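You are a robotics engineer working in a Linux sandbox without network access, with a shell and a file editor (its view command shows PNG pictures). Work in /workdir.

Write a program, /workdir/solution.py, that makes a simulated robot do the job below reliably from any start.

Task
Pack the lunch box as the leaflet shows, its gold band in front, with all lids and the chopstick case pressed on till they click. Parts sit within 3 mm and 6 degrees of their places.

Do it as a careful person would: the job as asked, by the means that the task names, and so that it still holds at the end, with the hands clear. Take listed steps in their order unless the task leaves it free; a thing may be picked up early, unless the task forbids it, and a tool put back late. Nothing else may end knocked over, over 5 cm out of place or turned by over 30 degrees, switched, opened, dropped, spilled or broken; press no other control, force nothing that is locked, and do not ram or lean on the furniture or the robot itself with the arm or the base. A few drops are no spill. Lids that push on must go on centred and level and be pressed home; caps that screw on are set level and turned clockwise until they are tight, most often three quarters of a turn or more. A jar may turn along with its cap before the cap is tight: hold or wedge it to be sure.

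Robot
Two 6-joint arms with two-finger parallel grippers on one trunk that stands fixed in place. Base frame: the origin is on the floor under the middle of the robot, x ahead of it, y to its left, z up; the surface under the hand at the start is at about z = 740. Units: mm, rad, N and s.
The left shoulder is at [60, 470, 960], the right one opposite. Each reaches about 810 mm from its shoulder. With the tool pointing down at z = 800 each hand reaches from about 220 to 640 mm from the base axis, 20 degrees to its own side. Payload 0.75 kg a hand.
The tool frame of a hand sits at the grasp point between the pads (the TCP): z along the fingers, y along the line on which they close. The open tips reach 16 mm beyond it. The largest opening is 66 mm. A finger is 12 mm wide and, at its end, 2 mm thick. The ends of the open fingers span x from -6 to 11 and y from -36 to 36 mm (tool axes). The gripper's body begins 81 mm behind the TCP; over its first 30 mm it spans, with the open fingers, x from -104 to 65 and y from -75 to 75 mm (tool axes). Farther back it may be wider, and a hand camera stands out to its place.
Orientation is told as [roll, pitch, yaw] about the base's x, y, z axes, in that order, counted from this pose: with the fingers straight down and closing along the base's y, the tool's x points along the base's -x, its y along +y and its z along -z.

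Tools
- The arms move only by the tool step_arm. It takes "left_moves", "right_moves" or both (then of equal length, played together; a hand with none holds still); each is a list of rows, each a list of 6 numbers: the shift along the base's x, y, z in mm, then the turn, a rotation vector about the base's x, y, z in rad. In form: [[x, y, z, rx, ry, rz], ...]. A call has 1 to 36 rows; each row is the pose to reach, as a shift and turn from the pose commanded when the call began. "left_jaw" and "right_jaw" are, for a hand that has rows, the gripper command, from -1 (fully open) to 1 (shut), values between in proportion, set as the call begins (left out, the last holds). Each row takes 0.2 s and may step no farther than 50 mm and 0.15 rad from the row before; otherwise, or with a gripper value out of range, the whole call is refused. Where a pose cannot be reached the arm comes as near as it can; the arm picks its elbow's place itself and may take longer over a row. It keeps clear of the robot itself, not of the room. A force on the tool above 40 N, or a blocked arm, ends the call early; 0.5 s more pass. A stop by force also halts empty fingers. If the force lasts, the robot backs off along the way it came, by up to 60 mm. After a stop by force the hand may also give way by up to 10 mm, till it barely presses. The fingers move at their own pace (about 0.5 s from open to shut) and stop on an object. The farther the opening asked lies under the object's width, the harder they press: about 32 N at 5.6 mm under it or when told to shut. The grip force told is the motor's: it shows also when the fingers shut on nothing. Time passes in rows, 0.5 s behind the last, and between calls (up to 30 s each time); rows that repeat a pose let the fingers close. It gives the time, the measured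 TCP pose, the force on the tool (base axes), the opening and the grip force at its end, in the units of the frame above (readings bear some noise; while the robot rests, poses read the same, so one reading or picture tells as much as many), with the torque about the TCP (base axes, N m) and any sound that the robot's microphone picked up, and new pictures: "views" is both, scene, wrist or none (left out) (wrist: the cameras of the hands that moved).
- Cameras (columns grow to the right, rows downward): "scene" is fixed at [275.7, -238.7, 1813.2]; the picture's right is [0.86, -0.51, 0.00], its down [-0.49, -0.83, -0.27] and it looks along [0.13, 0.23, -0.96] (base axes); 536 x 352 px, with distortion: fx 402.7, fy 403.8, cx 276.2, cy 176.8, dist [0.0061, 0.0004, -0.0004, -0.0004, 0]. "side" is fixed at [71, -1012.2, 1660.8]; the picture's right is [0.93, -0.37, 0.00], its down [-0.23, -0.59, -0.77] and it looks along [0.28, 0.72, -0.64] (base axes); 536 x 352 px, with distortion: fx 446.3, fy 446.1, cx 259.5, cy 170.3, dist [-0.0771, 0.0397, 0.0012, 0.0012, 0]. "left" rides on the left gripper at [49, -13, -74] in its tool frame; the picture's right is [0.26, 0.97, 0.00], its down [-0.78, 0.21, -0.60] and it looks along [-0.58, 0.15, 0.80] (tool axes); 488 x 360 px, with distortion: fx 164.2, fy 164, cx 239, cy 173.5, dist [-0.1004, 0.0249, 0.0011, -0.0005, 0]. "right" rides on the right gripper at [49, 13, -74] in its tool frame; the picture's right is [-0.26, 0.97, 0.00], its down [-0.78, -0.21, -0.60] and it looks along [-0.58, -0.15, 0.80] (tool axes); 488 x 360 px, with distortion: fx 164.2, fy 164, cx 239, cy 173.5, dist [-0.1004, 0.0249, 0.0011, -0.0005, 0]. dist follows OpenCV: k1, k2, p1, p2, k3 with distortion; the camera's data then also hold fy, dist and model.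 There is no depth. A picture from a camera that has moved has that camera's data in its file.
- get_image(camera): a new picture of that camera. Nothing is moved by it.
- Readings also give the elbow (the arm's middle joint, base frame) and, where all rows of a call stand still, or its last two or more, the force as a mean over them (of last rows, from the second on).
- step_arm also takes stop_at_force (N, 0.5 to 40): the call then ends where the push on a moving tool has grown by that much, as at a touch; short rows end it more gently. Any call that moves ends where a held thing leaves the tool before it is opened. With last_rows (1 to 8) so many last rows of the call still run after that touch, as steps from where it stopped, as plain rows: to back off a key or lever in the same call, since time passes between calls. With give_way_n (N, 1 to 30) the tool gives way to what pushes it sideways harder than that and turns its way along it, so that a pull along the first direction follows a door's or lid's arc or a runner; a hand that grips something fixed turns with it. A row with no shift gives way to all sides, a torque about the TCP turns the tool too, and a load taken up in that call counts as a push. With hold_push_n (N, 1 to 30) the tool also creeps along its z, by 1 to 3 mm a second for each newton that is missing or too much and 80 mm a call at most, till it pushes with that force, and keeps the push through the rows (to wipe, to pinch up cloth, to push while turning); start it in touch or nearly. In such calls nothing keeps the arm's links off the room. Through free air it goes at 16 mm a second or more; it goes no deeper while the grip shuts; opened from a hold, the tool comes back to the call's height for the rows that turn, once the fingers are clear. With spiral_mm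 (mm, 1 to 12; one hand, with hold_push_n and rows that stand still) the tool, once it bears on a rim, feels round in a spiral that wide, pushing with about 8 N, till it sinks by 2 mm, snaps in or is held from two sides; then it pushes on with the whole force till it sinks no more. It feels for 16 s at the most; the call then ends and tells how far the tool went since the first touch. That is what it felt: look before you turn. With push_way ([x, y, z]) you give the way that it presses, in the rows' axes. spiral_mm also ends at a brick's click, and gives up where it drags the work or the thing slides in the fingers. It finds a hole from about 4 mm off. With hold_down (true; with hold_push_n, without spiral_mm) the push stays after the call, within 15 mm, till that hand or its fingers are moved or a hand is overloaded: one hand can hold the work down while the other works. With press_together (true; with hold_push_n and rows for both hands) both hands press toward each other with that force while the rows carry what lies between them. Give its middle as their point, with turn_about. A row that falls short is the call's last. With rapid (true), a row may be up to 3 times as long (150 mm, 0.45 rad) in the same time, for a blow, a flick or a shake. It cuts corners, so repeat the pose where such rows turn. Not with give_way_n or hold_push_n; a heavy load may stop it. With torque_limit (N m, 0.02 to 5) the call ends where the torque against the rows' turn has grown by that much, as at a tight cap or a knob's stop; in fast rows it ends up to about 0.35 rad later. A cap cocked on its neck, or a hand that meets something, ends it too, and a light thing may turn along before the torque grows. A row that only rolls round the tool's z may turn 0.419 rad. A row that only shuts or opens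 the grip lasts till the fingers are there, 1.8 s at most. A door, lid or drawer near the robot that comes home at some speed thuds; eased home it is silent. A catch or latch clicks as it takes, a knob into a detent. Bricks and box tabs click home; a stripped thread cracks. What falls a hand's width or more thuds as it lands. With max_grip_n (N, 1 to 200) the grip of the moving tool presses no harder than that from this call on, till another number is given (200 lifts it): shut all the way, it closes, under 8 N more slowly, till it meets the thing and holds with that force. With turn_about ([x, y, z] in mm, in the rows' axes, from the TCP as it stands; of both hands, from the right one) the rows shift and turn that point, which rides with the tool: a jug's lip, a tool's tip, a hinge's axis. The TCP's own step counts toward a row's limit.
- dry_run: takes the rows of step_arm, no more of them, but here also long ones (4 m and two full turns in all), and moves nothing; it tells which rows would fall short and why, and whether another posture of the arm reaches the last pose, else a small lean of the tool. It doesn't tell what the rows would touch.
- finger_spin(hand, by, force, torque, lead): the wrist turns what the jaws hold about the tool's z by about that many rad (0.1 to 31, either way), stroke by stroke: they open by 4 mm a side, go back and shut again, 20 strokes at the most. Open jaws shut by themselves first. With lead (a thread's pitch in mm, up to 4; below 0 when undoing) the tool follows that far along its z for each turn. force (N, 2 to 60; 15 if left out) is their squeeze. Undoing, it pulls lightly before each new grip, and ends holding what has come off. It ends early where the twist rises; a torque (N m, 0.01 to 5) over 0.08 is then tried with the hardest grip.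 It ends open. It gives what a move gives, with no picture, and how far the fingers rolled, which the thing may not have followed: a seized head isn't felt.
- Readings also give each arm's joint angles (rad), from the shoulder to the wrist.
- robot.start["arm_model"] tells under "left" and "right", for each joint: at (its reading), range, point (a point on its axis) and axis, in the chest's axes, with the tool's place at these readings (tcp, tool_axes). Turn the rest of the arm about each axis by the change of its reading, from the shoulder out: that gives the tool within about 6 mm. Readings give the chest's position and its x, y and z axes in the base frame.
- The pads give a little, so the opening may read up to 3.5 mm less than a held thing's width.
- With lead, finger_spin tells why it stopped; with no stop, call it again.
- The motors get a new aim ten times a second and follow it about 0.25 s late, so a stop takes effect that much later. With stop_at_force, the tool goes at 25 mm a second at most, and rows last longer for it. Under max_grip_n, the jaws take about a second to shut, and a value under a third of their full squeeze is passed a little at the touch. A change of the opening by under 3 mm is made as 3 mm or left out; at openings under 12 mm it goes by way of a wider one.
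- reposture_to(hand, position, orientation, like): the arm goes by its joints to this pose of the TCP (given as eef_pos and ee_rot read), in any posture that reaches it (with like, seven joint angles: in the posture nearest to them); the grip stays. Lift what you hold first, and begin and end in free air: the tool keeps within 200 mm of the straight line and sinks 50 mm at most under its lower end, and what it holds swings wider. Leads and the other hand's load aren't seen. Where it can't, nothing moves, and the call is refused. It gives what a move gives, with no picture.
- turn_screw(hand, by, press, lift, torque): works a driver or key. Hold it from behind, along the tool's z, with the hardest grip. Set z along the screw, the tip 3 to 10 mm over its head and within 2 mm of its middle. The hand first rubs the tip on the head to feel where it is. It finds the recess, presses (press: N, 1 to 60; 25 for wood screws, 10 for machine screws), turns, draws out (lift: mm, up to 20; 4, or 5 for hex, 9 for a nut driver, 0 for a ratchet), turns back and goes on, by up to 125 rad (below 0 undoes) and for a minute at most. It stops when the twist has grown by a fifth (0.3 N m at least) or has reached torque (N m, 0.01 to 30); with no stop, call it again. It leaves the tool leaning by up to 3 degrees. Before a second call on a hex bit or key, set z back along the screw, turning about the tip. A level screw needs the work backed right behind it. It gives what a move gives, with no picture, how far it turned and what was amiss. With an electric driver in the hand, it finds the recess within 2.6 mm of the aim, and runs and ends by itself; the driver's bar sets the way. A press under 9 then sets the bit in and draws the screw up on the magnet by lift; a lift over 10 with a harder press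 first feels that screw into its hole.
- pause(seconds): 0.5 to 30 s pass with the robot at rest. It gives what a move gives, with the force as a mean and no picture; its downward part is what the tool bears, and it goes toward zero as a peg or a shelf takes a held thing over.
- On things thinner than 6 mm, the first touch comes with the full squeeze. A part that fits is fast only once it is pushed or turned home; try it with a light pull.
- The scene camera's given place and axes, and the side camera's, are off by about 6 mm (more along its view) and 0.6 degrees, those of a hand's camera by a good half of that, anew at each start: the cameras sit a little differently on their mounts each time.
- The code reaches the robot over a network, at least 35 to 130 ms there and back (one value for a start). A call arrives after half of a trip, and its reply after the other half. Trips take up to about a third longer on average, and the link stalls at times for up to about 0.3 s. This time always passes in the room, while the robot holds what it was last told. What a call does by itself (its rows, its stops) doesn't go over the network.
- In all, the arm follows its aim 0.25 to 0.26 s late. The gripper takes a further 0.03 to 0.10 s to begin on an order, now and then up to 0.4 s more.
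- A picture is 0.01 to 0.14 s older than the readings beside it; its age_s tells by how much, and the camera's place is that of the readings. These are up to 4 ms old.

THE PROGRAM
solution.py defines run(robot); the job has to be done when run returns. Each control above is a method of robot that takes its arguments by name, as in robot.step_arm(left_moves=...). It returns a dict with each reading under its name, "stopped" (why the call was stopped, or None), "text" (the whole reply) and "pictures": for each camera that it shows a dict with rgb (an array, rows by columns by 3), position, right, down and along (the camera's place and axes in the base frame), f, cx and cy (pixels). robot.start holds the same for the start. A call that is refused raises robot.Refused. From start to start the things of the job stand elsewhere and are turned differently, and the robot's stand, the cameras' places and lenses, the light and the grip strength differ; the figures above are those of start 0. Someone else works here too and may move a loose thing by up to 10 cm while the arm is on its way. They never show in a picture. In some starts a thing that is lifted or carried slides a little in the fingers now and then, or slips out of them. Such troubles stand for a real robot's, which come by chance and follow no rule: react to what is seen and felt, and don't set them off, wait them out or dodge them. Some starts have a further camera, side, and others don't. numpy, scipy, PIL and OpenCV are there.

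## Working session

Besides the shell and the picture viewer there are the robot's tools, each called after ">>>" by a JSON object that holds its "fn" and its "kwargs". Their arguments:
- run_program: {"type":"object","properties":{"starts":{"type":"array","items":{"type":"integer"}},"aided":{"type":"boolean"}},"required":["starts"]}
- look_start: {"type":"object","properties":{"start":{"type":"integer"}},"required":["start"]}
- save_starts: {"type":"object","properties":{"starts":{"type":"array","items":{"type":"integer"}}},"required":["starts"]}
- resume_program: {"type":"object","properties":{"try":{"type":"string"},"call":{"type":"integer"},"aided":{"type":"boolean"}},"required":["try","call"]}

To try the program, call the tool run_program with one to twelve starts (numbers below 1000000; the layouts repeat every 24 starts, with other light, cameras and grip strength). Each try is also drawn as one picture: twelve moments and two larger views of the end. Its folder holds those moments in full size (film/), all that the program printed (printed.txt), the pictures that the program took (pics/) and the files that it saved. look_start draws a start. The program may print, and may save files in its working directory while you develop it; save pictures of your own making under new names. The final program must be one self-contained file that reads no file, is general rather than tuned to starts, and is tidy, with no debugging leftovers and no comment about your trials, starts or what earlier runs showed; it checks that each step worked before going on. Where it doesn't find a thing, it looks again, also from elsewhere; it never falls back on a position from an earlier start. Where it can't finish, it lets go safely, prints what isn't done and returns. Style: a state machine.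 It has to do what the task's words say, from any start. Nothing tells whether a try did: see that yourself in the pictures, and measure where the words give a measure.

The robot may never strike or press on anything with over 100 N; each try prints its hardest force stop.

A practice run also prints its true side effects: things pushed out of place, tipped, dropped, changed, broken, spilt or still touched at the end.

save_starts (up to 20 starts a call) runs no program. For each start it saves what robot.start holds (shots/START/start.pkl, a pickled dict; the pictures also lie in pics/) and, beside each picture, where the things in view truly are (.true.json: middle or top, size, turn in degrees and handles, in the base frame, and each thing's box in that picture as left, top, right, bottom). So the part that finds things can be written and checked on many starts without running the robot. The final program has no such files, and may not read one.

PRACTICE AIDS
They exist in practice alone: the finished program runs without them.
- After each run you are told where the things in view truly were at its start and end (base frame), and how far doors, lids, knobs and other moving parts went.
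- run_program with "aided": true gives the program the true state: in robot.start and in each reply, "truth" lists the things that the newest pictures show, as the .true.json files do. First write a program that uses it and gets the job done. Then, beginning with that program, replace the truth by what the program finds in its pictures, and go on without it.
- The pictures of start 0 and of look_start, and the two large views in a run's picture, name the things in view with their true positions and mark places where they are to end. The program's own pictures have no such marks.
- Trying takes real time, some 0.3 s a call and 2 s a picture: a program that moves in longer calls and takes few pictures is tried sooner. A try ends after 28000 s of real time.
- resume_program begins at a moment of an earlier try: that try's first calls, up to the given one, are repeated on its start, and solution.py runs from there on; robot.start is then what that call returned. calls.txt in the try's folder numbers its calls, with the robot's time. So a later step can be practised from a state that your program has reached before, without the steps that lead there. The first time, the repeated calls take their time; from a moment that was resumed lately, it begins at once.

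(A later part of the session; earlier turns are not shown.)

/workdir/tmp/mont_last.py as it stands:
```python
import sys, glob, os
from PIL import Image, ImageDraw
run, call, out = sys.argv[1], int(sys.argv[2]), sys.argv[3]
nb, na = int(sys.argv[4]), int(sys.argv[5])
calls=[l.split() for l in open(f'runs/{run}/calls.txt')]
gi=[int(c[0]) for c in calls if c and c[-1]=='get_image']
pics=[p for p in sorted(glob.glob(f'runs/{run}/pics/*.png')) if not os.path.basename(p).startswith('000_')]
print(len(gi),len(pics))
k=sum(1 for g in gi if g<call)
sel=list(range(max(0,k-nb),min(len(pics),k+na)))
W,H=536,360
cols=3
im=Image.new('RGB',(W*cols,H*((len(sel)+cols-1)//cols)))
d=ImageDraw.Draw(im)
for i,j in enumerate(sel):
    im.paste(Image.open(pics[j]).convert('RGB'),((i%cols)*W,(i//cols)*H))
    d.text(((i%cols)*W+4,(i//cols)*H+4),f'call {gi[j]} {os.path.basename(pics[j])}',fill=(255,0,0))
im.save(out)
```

```bash
cd /workdir; sed -n 2456,2749p solution.py
```

```text
    def ease_over(self, tries=6):
        """Bring the held part sideways right over its goal.  A cup or its lid keeps whatever yaw it has."""
        arm, goal = self.arm, self.goal
        if self.part.kind in (CUP, CUP_LID):
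            goal = goal[0], compose(arm.pose, inverse(self.plan.grip))[1]
        arm.nudge(compose(goal, self.plan.grip), self.held_point, tries=tries)

    def short_of_goal(self):
        """How far the held part still is above its goal."""
        return apply(self.arm.pose, self.held_point)[2] - self.goal[0][2]

    def slot_in(self):
        """Dip one end of a divider into the box and lead it to the wall; then level it and rock it between the ribs."""
        part, plan, arm, goal = self.part, self.plan, self.arm, self.goal
        size, grip = part.kind.size[0], plan.grip

        def held(end, rise, inset, height):
            corner, tilt = np.array([end * size / 2, 0, 0]), rot_y(end * rise / size)
            return compose(compose(goal, (corner - tilt @ corner + [-end * inset, 0, height], tilt)), grip)
        nearer = np.sign(apply(inverse(goal), arm.shoulder)[0])
        end = max((nearer, -nearer), key=lambda end: min(arm.margin(held(end, 20, 4, 45)), 5))
        corner = apply(inverse(grip), [end * size / 2, 0, 0])
        arm.move(held(end, 20, 4, 58), pace=10)
        arm.settle(held(end, 20, 4, 58), corner, within=1.0)
        arm.move(held(end, 20, 4, 45), pace=5)
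        arm.nudge(held(end, 20, -3.5, 45), corner, within=1.0, tries=3)
        arm.move(held(end, 0, -3.0, 47), pace=4)
        arm.nudge(held(end, 0, -2.0, 47), self.held_point, within=1.0, tries=3, lever=size / 2)
        arm.rock_down(self.short_of_goal() - 29, self.held_point, goal[0], 3 * goal[1][:, 1])
        self.see_held(arm.look())
        if length(difference(plan.grip, grip)[3:]) > 0.05 or not self.holding():
            return self.recover
        if self.short_of_goal() < 36:
            arm.sink(self.short_of_goal() + 3, 8.0, step=4.0)
        if self.short_of_goal() > 6:
            return self.try_again
        part.pose = goal
        arm.move(arm.pose)
        self.let_go(14)
        return self.inspect

    def set_down(self):
        self.arm.move(raised(compose(self.goal, self.plan.grip), 3.5 if self.plan.final else 1.2), pace=7)
        return self.ease_in

    def ease_in(self):
        """Ease the held part sideways into its place, and let go."""
        part, goal = self.part, self.goal
        if self.plan.final:
            self.ease_over()
        self.scene.put(part, flat_pose(*goal[0], yaw_of(compose(self.arm.pose, inverse(self.plan.grip)))))
        self.let_go(part.kind.pinch[0] + (4 if self.scene.is_in_box(part) else 12))
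        return self.inspect

    def cap(self):
        """Lower a cup's lid till it hangs round the rim, bearing on nothing, and lead both to their place."""
        part, arm = self.part, self.arm
        arm.move(raised(compose(self.goal, self.plan.grip), 9), pace=7)
        self.ease_over()
        led = apply(arm.pose_at(arm.aim), self.held_point)
        arm.sink(led[2] - self.goal[0][2] - 4.1, 5.0, step=1.0, steady=(self.held_point, self.goal[0]))
        if self.short_of_goal() > 5.3:
            return self.try_again
        part.base.pose = self.scene.place_of(part.base)
        self.ease_over(tries=3)
        return self.release

    def set_on(self):
        """Lower the box's lid or the case till it bears on its seat, and press it home."""
        part, plan, arm = self.part, self.plan, self.arm
        arm.move(raised(compose(self.goal, plan.grip), 11), pace=7)
        self.ease_over()
        steady = self.held_point, self.goal[0]
        arm.sink(self.short_of_goal() + 1, 5.0, steady=steady)
        if not arm.clicked:
            if self.short_of_goal() > (8 if part.kind is CASE else 5):
                return self.try_again
            arm.sink(self.short_of_goal() + 4, MOST_PUSH, steady=steady)
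            arm.move(arm.pose)
        return self.release

    def release(self):
        part = self.part
        part.pose = raised(self.goal, part.kind.proud)
        self.let_go(part.kind.pinch[0] + 4)
        return self.inspect if self.note_click() and part.packed else self.press

    def note_click(self):
        """Tells whether the part in work has just clicked home.  The box's lid and the case are then there for good."""
        part = self.part
        if not self.arm.clicked or not part.kind.snaps or part.clicked:
            return False
        part.pose, part.clicked, part.packed = raised(part.pose, -part.kind.proud), True, not part.kind.round
        return True

    def press(self):
        """Press on the middle of a lid or the case with the shut fingers, till it clicks."""
        part, arm = self.part, self.arm
        if not self.see_part(part, arm.look(), 2.0, least=0.45):
            return self.search_part
        tool = compose(self.goal, self.plan.grip)[1]
        top = apply(part.pose, (CASE_SEAT if part.kind is BOX_LID else part.kind.size[2]) * UP)
        tool = top - tool @ TIP, tool
        arm.grip(0, rows=4)
        arm.move(raised(tool, 22), pace=15)
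        arm.settle(raised(tool, 22))
        arm.move(raised(tool, 6), pace=6)
        arm.nudge(tool, TIP, within=0.8)
        arm.clicked = False
        arm.sink(10, 5.0, steady=(TIP, top))
        if arm.pose[0][2] - tool[0][2] < 3 and not arm.clicked:
            arm.sink(part.kind.proud + 6, 18.0 if part.clicked else MOST_PUSH, steady=(TIP, top))
        arm.move(raised(arm.pose, 12), pace=5)
        arm.move(self.above(tool, room=25.0))
        arm.grip(OPEN)
        self.note_click()
        return self.inspect

    def inspect(self):
        """Measure the part where it has been put; it counts as packed only if that is its place."""
        part, scene = self.part, self.scene
        if part is scene.lid or not self.plan.final:
            seen = self.see_part(part, self.arm.look(), least=0.5)
        elif part.kind is CASE:
            view = self.look_across(self.arm)
            seen = self.see_part(scene.lid, view) and self.see_part(part, view)
        else:
            seen = self.see_contents([part], [self.arm.look(), self.look_across(self.arm)])
        if not seen and not part.packed:
            return self.search_part
        if self.plan.final:
            part.flaw = self.flaw(part, min(1.35 + 0.1 * part.tries, 2.4))
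            part.packed = part.flaw is None or part.tries >= 9 or part.packed
        return self.next_step

    # ---- states: a part that has fallen

    def search_fallen(self):
        """Find a part that has gone astray.  If it stands, it is packed as ever; else plan how to set it right."""
        part, scene = self.part, self.scene
        pose, home = self.find_fallen(part), part.pose
        ground = scene.ground(part, pose[0])
        if pose[1][2, 2] > 0.995 and abs(pose[0][2] - ground) < 4:
            part.pose, part.astray = flat_pose(*pose[0][:2], ground, yaw_of(pose)), None
            view = self.look_close(self.arm, part) if part.kind.round else self.look_over(self.arm, pose[0], 230.0)
            if self.see_part(part, view) and self.choose_transfer():
                return self.next_step
        part.pose = home
        return self.rescue(pose)

    def rescue(self, pose):
        """Plan to take the part from this pose by any grip: a long one to its place, a small one to a free spot."""
        part, scene = self.part, self.scene
        part.astray = pose[0]
        free = parking(scene, part) + [part.pose] * (distance(part.pose, pose) > 12)
        places = free if part.kind.round else [scene.place_of(part)]
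        plan = plan_rescue(self.arms, part, pose, places, scene.solids([part]))
        lodged = plan.effort > LODGED and part.kind.round and beyond(pose[0], scene.box, BOX) < 0
        if lodged:
            plan = plan_dislodge(scene, self.nearest_first(pose[0]), part.kind, pose)
        if plan.arm is None or len(part.rescues) > 8:
            raise Failed(f"no hand can take the {part.kind.name} as it lies")
        part.rescues += compose(pose, plan.grip),
        self.adopt(plan, not part.kind.round)
        return self.dislodge if lodged else self.pick_up

    def dislodge(self):
        """Lay the shut fingertips on a part that is lodged in the box, and draw it toward where there is room."""
        plan, arm = self.plan, self.plan.arm
        tool = compose(plan.start, plan.grip)
        self.use(arm)
        travel(arm, self.above(tool, room=25.0))
        arm.grip(0)
        arm.settle(raised(tool, 25), within=1.2)
        arm.move(raised(tool, 4), pace=7)
        arm.sink(16, 3.5)
        pressing = arm.pose_at(arm.aim)
        arm.move((pressing[0] + plan.goal[0] - plan.start[0], pressing[1]), pace=4)
        arm.move(self.above(arm.pose, room=25.0), pace=8)
        arm.grip(OPEN)
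        return self.search_fallen

    def pick_up(self):
        """Take the part in work as it lies, feeling the way down along the fingers."""
        part, plan, arm = self.part, self.plan, self.plan.arm
        solids, tool = self.scene.solids([part]), compose(plan.start, plan.grip)
        opening = opening_for(raised(tool, 6), plan.width, solids)
        top = apply(plan.start, BODIES[part.kind])[:, 2].max()
        hands = ((way, apply(backed(tool, way), hand_points(OPEN))) for way in np.arange(20.0, 300.0, 3.0))
        way = next(way for way, hand in hands if hand[:, 2].min() > top + 4 and clearance(hand, solids) > 3)
        self.use(arm)
        travel(arm, raised(backed(tool, way), 30), 930.0)
        arm.settle(backed(tool, way), within=2.0)
        pose = refit_body(part.kind, arm.look(), plan.start, 2.5, 0.03)
        tool = compose(pose, plan.grip)
        arm.grip(opening)
        arm.settle(backed(tool, way), within=1.2)
        arm.sink(way - 8, 7.0, 4.0, way=tool[1][:, 2])
        arm.nudge(tool, PAD, within=1.0, tries=3, axes=tool[1])
        arm.sink(min((tool[0] - arm.pose[0]) @ tool[1][:, 2] + 1, 14), 5.0, way=tool[1][:, 2])
        self.taken = length(tool[0] - arm.pose[0]) < 9 and self.close_on(plan, pose, part.kind.squeeze)
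        if not self.taken:
            arm.grip(opening)
            arm.move(backed(tool, way), pace=8)
            arm.grip(OPEN)
            return self.search_fallen
        arm.move(raised(tool, 20), pace=7)
        arm.move(raised(tool, max(self.above(tool, plan.grip)[0][2] - tool[0][2], 25.0)), pace=15)
        part.astray = (plan.onward or plan).goal[0] if part.kind.round else None
        return self.carry

    def hand_over(self):
        """Pass the held part to the other hand in the air, and bring both hands back to pointing down."""
        give, take = self.plan, self.plan.onward
        take.arm.grip(OPEN)
        for hand in (give, take):
            travel(hand.arm, hub_pose(hand.arm), 930.0, pace=25)
        for hand in (give, take):
            hand.arm.swing(aside(hand.arm, compose(give.goal, hand.grip)))
        with contextlib.suppress(Stopped):
            self.meet(give, take)
        passed = take.arm.shut and take.holds
        if passed:
            self.adopt(take, give.final)
        else:
            take.grip = backed(take.grip, -2.0)
        empty, self.arm = give if passed else take, self.plan.arm
        tool = compose(give.goal, empty.grip)
        empty.arm.grip(min(empty.width + 20, OPEN), rows=4)
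        empty.arm.move(backed(tool, 70.0), aside(empty.arm, tool), pace=10)
        empty.arm.grip(OPEN)
        for arm in (empty.arm, self.arm):
            arm.swing(hub_pose(arm))
        return self.carry if passed else self.recover

    def meet(self, give, take):
        """The one hand holds the part out; the other measures it, and shuts on it.

        From so near and straight on, the outline of a round part tells neither its distance nor its tilt.
        """
        kind, taker = self.part.kind, take.arm
        give.arm.reach(compose(give.goal, give.grip), PAD)
        pose = compose(give.arm.pose, inverse(give.grip))
        for way, across, turned in ((70.0, 5.0, 0.15), (35.0, 2.0, 0.06)):
            spread = (np.array([across, across, 0.1]), 0.01) if kind.round else (across, turned)
            taker.reach(backed(compose(pose, take.grip), way), PAD)
            pose = refit_body(kind, taker.look(), pose, *spread)
        taker.grip(min(take.width + 20, OPEN))
        taker.reach(compose(pose, take.grip), PAD)
        self.close_on(take, pose, kind.squeeze)

    # ---- states: when things go wrong, and the end

    def recover(self):
        """After a stop: go on with the part if it is still in the hand, else look for it."""
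        part, arm = self.part, self.arm
        self.stops += 1
        if self.stops > 12 or self.scene is None:
            raise Failed("a hand keeps running into something")
        if self.holding() and arm is self.plan.arm:
            return self.release if arm.clicked and part.kind.snaps else self.try_again
        if self.taken and arm is self.plan.arm:
            self.taken, part.astray = False, None if part.clicked else arm.pose[0]
        elif arm.shut and arm.width > 0.7:
            arm.grip(18, rows=4)
        if part and self.plan and arm is self.plan.arm:
            self.note_click()
        arm.move(raised(arm.pose, max(self.above(arm.pose, room=25.0)[0][2] - arm.pose[0][2], 10.0)), pace=12)
        arm.grip(OPEN)
        arm.restart()
        if self.holding():
            return self.carry
        if part is not self.scene.lid:
            self.find_box()
        return self.search_part if part else self.next_step

    def finish(self):
        """Put back what a hand still holds, draw the hands clear, and tell what is not done."""
        with contextlib.suppress(Stopped, self.robot.Refused):
            if self.holding():
                self.put_back()
        for arm in self.arms:
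            with contextlib.suppress(Stopped, self.robot.Refused):
                if arm.shut:
                    arm.grip(arm.width + 12)
                travel(arm, rest_pose(arm))
        for part in self.scene.parts if self.scene else leaflet():
            if part.flaw or not part.packed:
                print(f"Not done: the {part.kind.name} {part.flaw or 'is not packed'}.")


def run(robot):
    Job(robot).run()
```

```bash
cd /workdir; sed -i "s|sorted(glob.glob(f'runs/{run}/pics/\*.png'))|sorted(glob.glob(f'runs/{run}/pics/*.png'), key=lambda p: int(os.path.basename(p).split('_')[0]))|" tmp/mont_last.py; grep -n sorted tmp/mont_last.py
python3 tmp/mont_last.py 069_start501 515 tmp/l_a.png 3 6
python3 tmp/mont_last.py 069_start501 773 tmp/l_b.png 3 6
python3 tmp/mont_last.py 069_start507 542 tmp/l_c.png 3 6
python3 tmp/mont_last.py 069_start511 1004 tmp/l_d.png 3 6
sed -n 1385,1402p solution.py; for d in runs/06[789]_start*; do echo -n "$d: "; grep reposture $d/calls.txt | awk '{printf "%s ", $1}'; echo; done
```

```text
7:pics=[p for p in sorted(glob.glob(f'runs/{run}/pics/*.png'), key=lambda p: int(os.path.basename(p).split('_')[0])) if not os.path.basename(p).startswith('000_')]
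237 237
237 237
189 189
194 194
class Transfer:
    """How one hand takes a part and where it puts it; grip is the tool's pose in the part's frame."""
    effort: float = np.inf
    arm: Arm = None
    grip: tuple = None
    start: tuple = None
    goal: tuple = None
    final: bool = False         # whether the goal is the part's place, and not a stop on the way
    base: Part = None           # the part from which the goal is reckoned, if not from the box
    width: float = 0.0          # of the part between the pads
    onward: "Transfer" = None   # of the other hand, if that takes the part over at the goal, in the air

    @property
    def holds(self):
        """Whether the fingers stand as wide apart as the part would keep them."""
        return 0.7 * self.width - 1.5 < self.arm.width < self.width + 6


runs/067_start400: 1 3 
runs/067_start401: 1 3 
runs/067_start402: 1 3 
runs/067_start403: 1 3 874 990 
runs/067_start404: 1 3 
runs/067_start405: 1 3 
runs/067_start406: 1 3 
runs/067_start407: 1 3 
runs/067_start408: 1 3 
runs/067_start409: 1 3 
runs/067_start410: 1 3 
runs/067_start411: 1 3 
runs/068_start412: 1 3 
runs/068_start413: 1 3 184 
runs/068_start414: 1 3 
runs/068_start415: 1 3 
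runs/068_start416: 1 3 
runs/068_start417: 1 3 
runs/068_start418: 1 3 
runs/068_start419: 1 3 641 854 
runs/068_start420: 1 3 
runs/068_start421: 1 3 
runs/068_start422: 1 3 
runs/068_start423: 1 3 
runs/069_start500: 1 3 
runs/069_start501: 1 3 515 773 
runs/069_start502: 1 3 
runs/069_start503: 1 3 
runs/069_start504: 1 3 
runs/069_start505: 1 3 
runs/069_start506: 1 3 
runs/069_start507: 1 3 542 
runs/069_start508: 1 3 
runs/069_start509: 1 3 
runs/069_start510: 1 3 
runs/069_start511: 1 3 1004 
```

View /workdir/tmp/l_a.png

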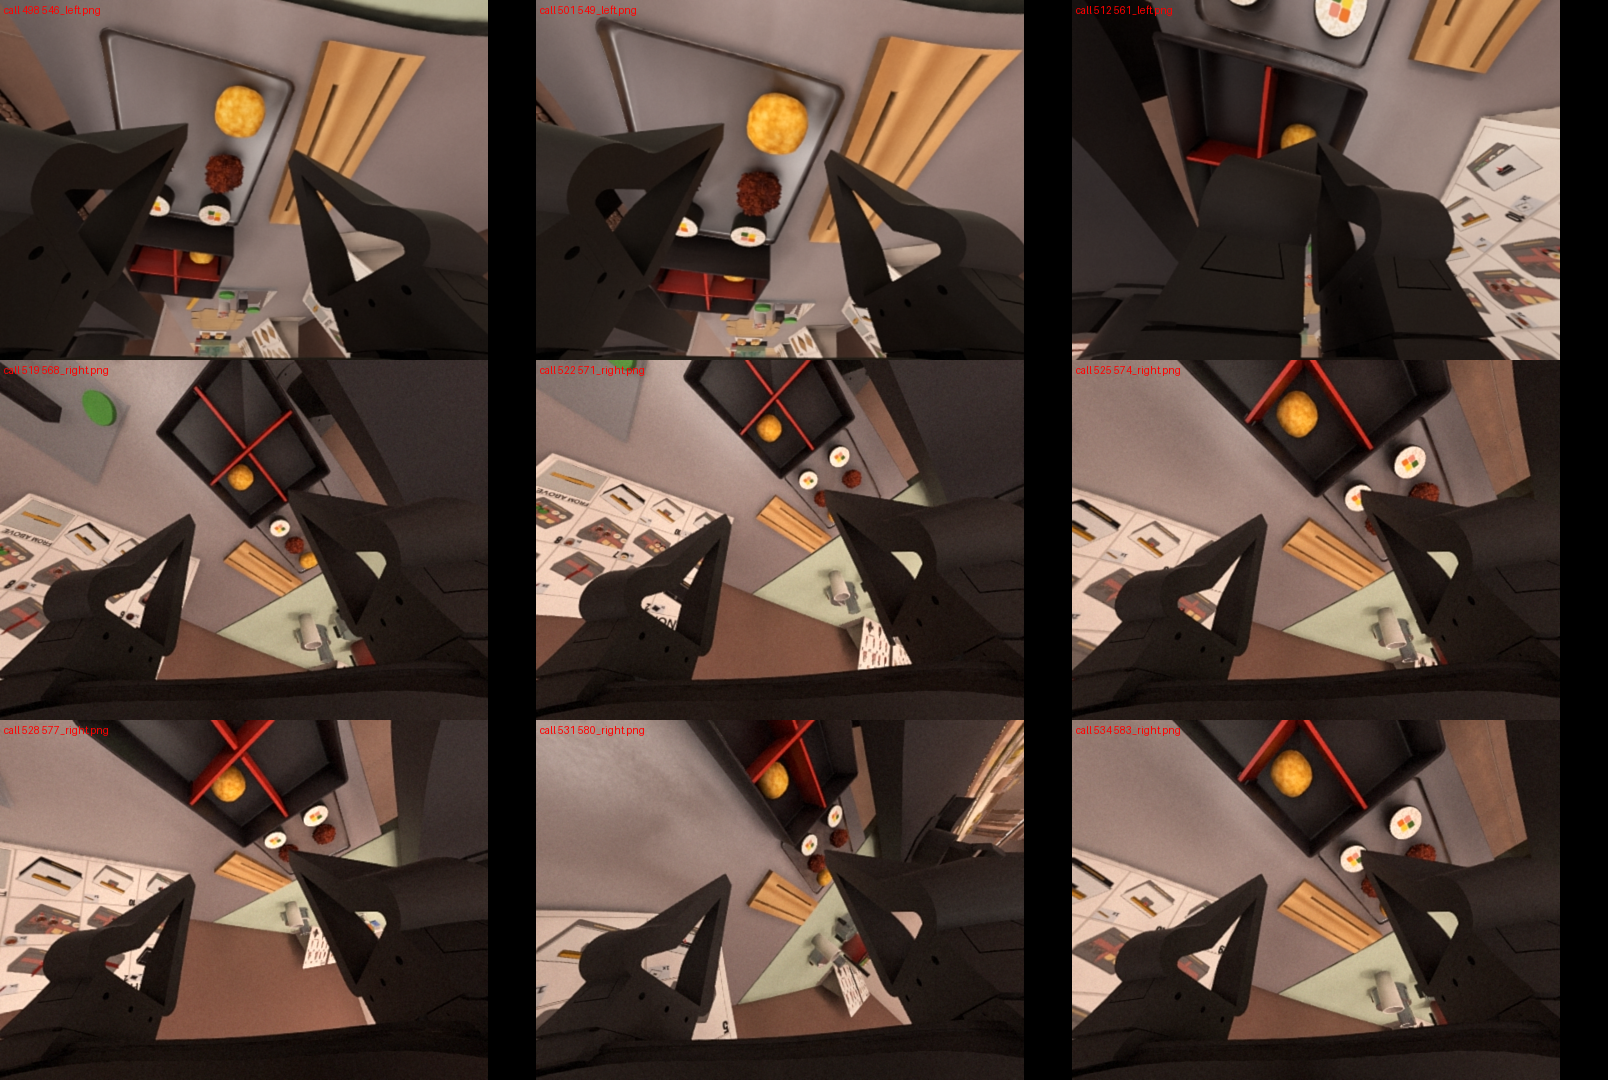

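View /workdir/tmp/l_b.png

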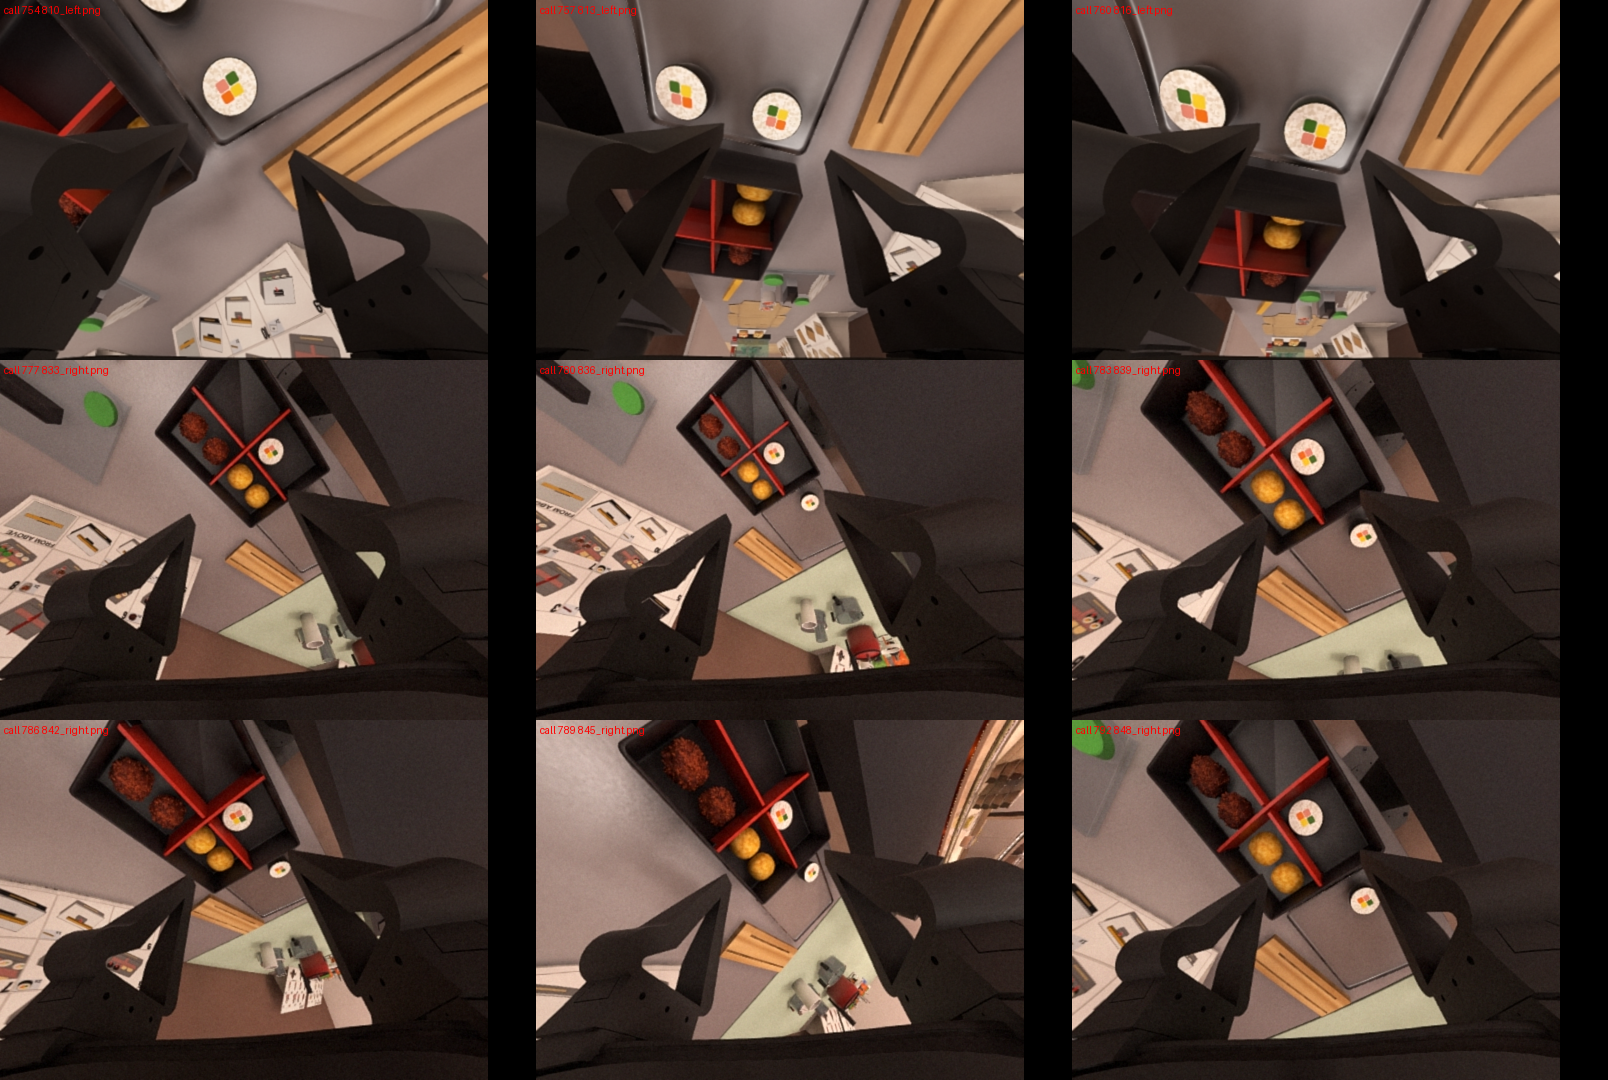

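View /workdir/tmp/l_c.png

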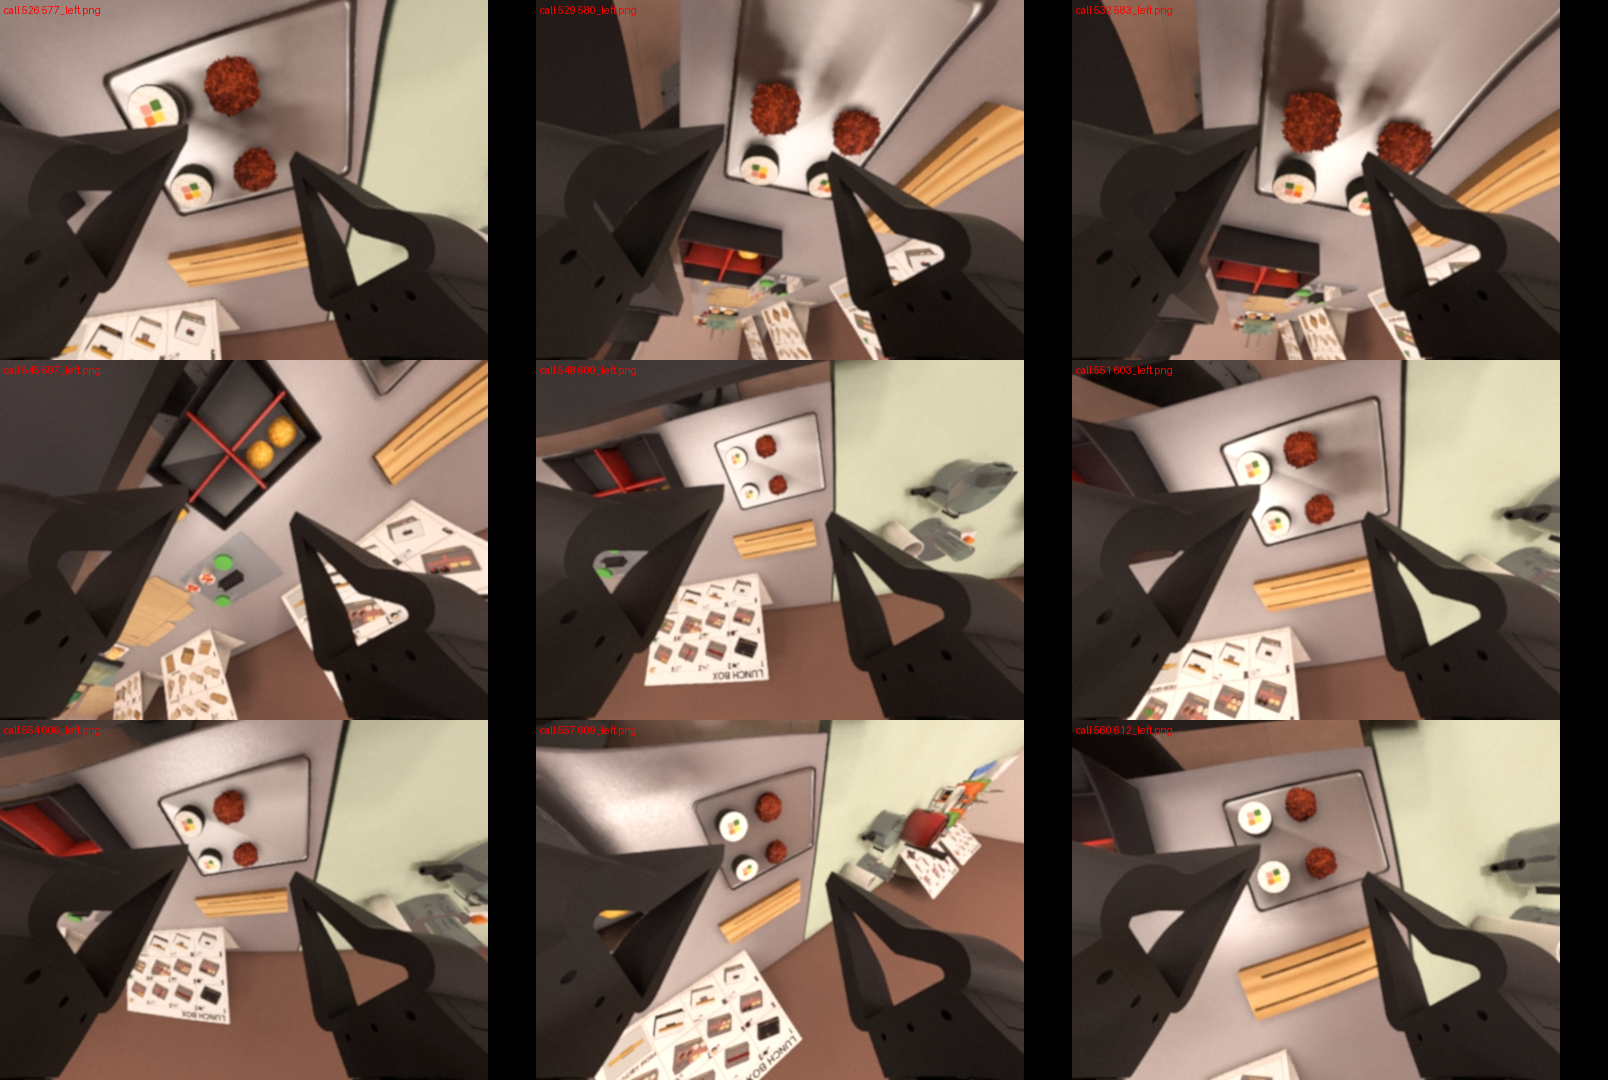

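View /workdir/tmp/l_d.png

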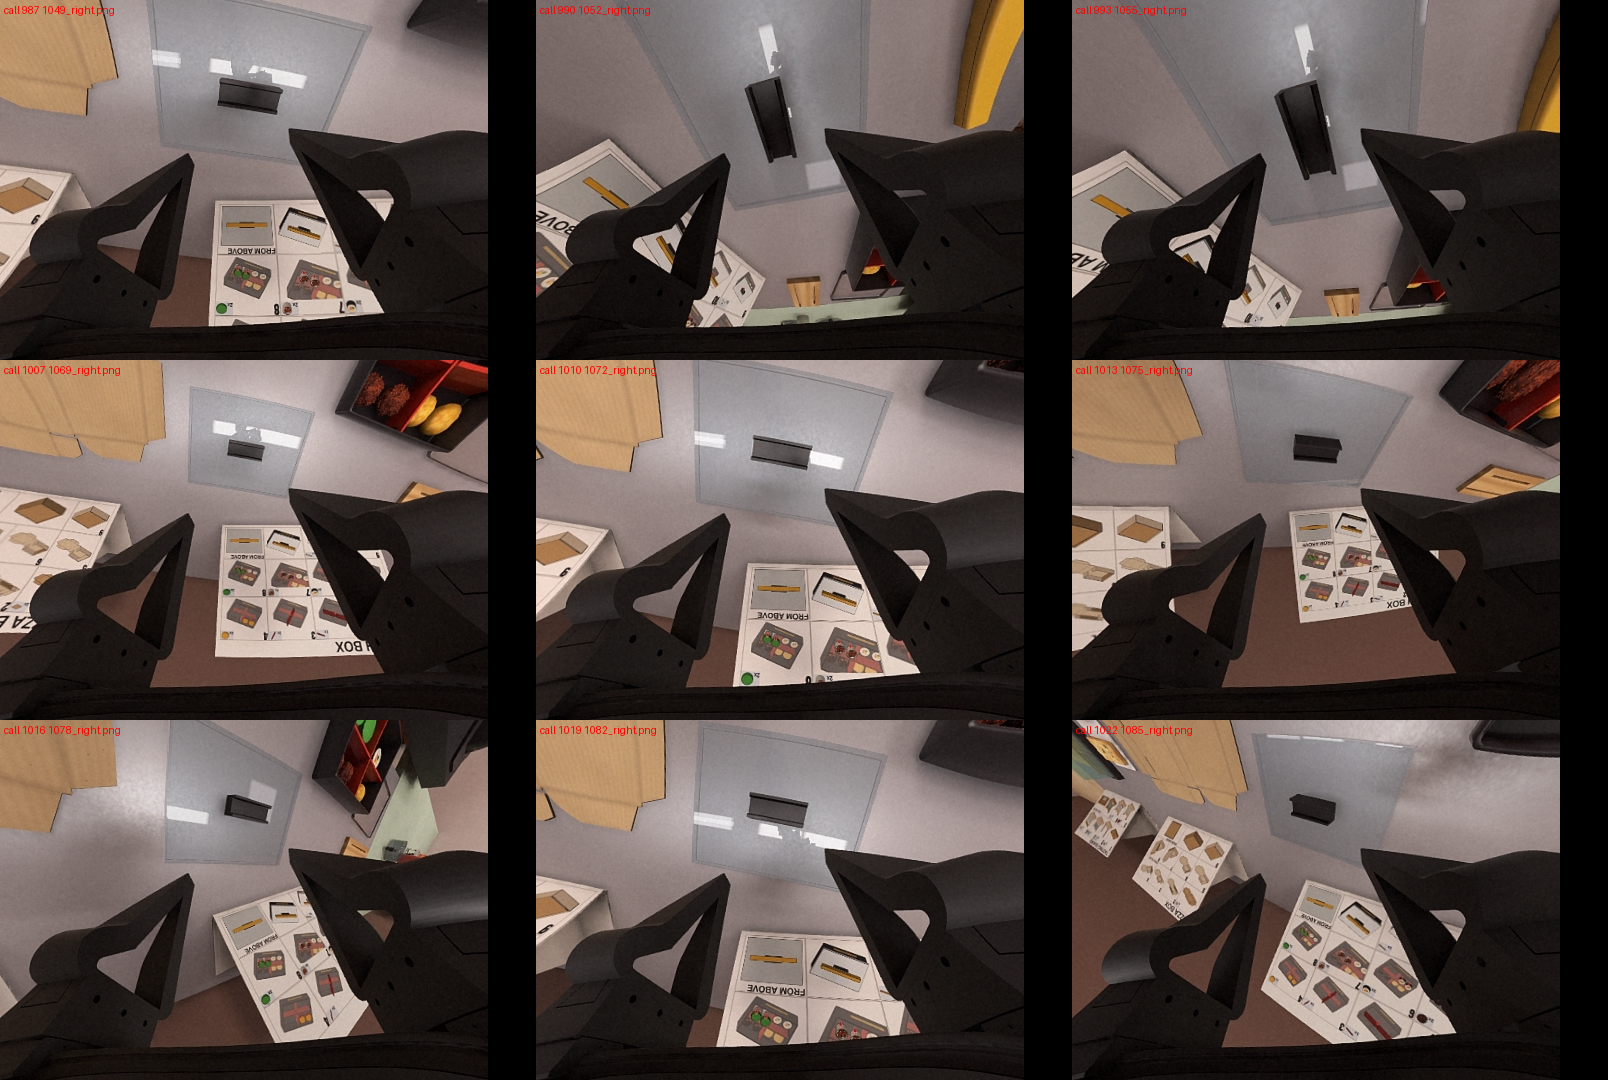

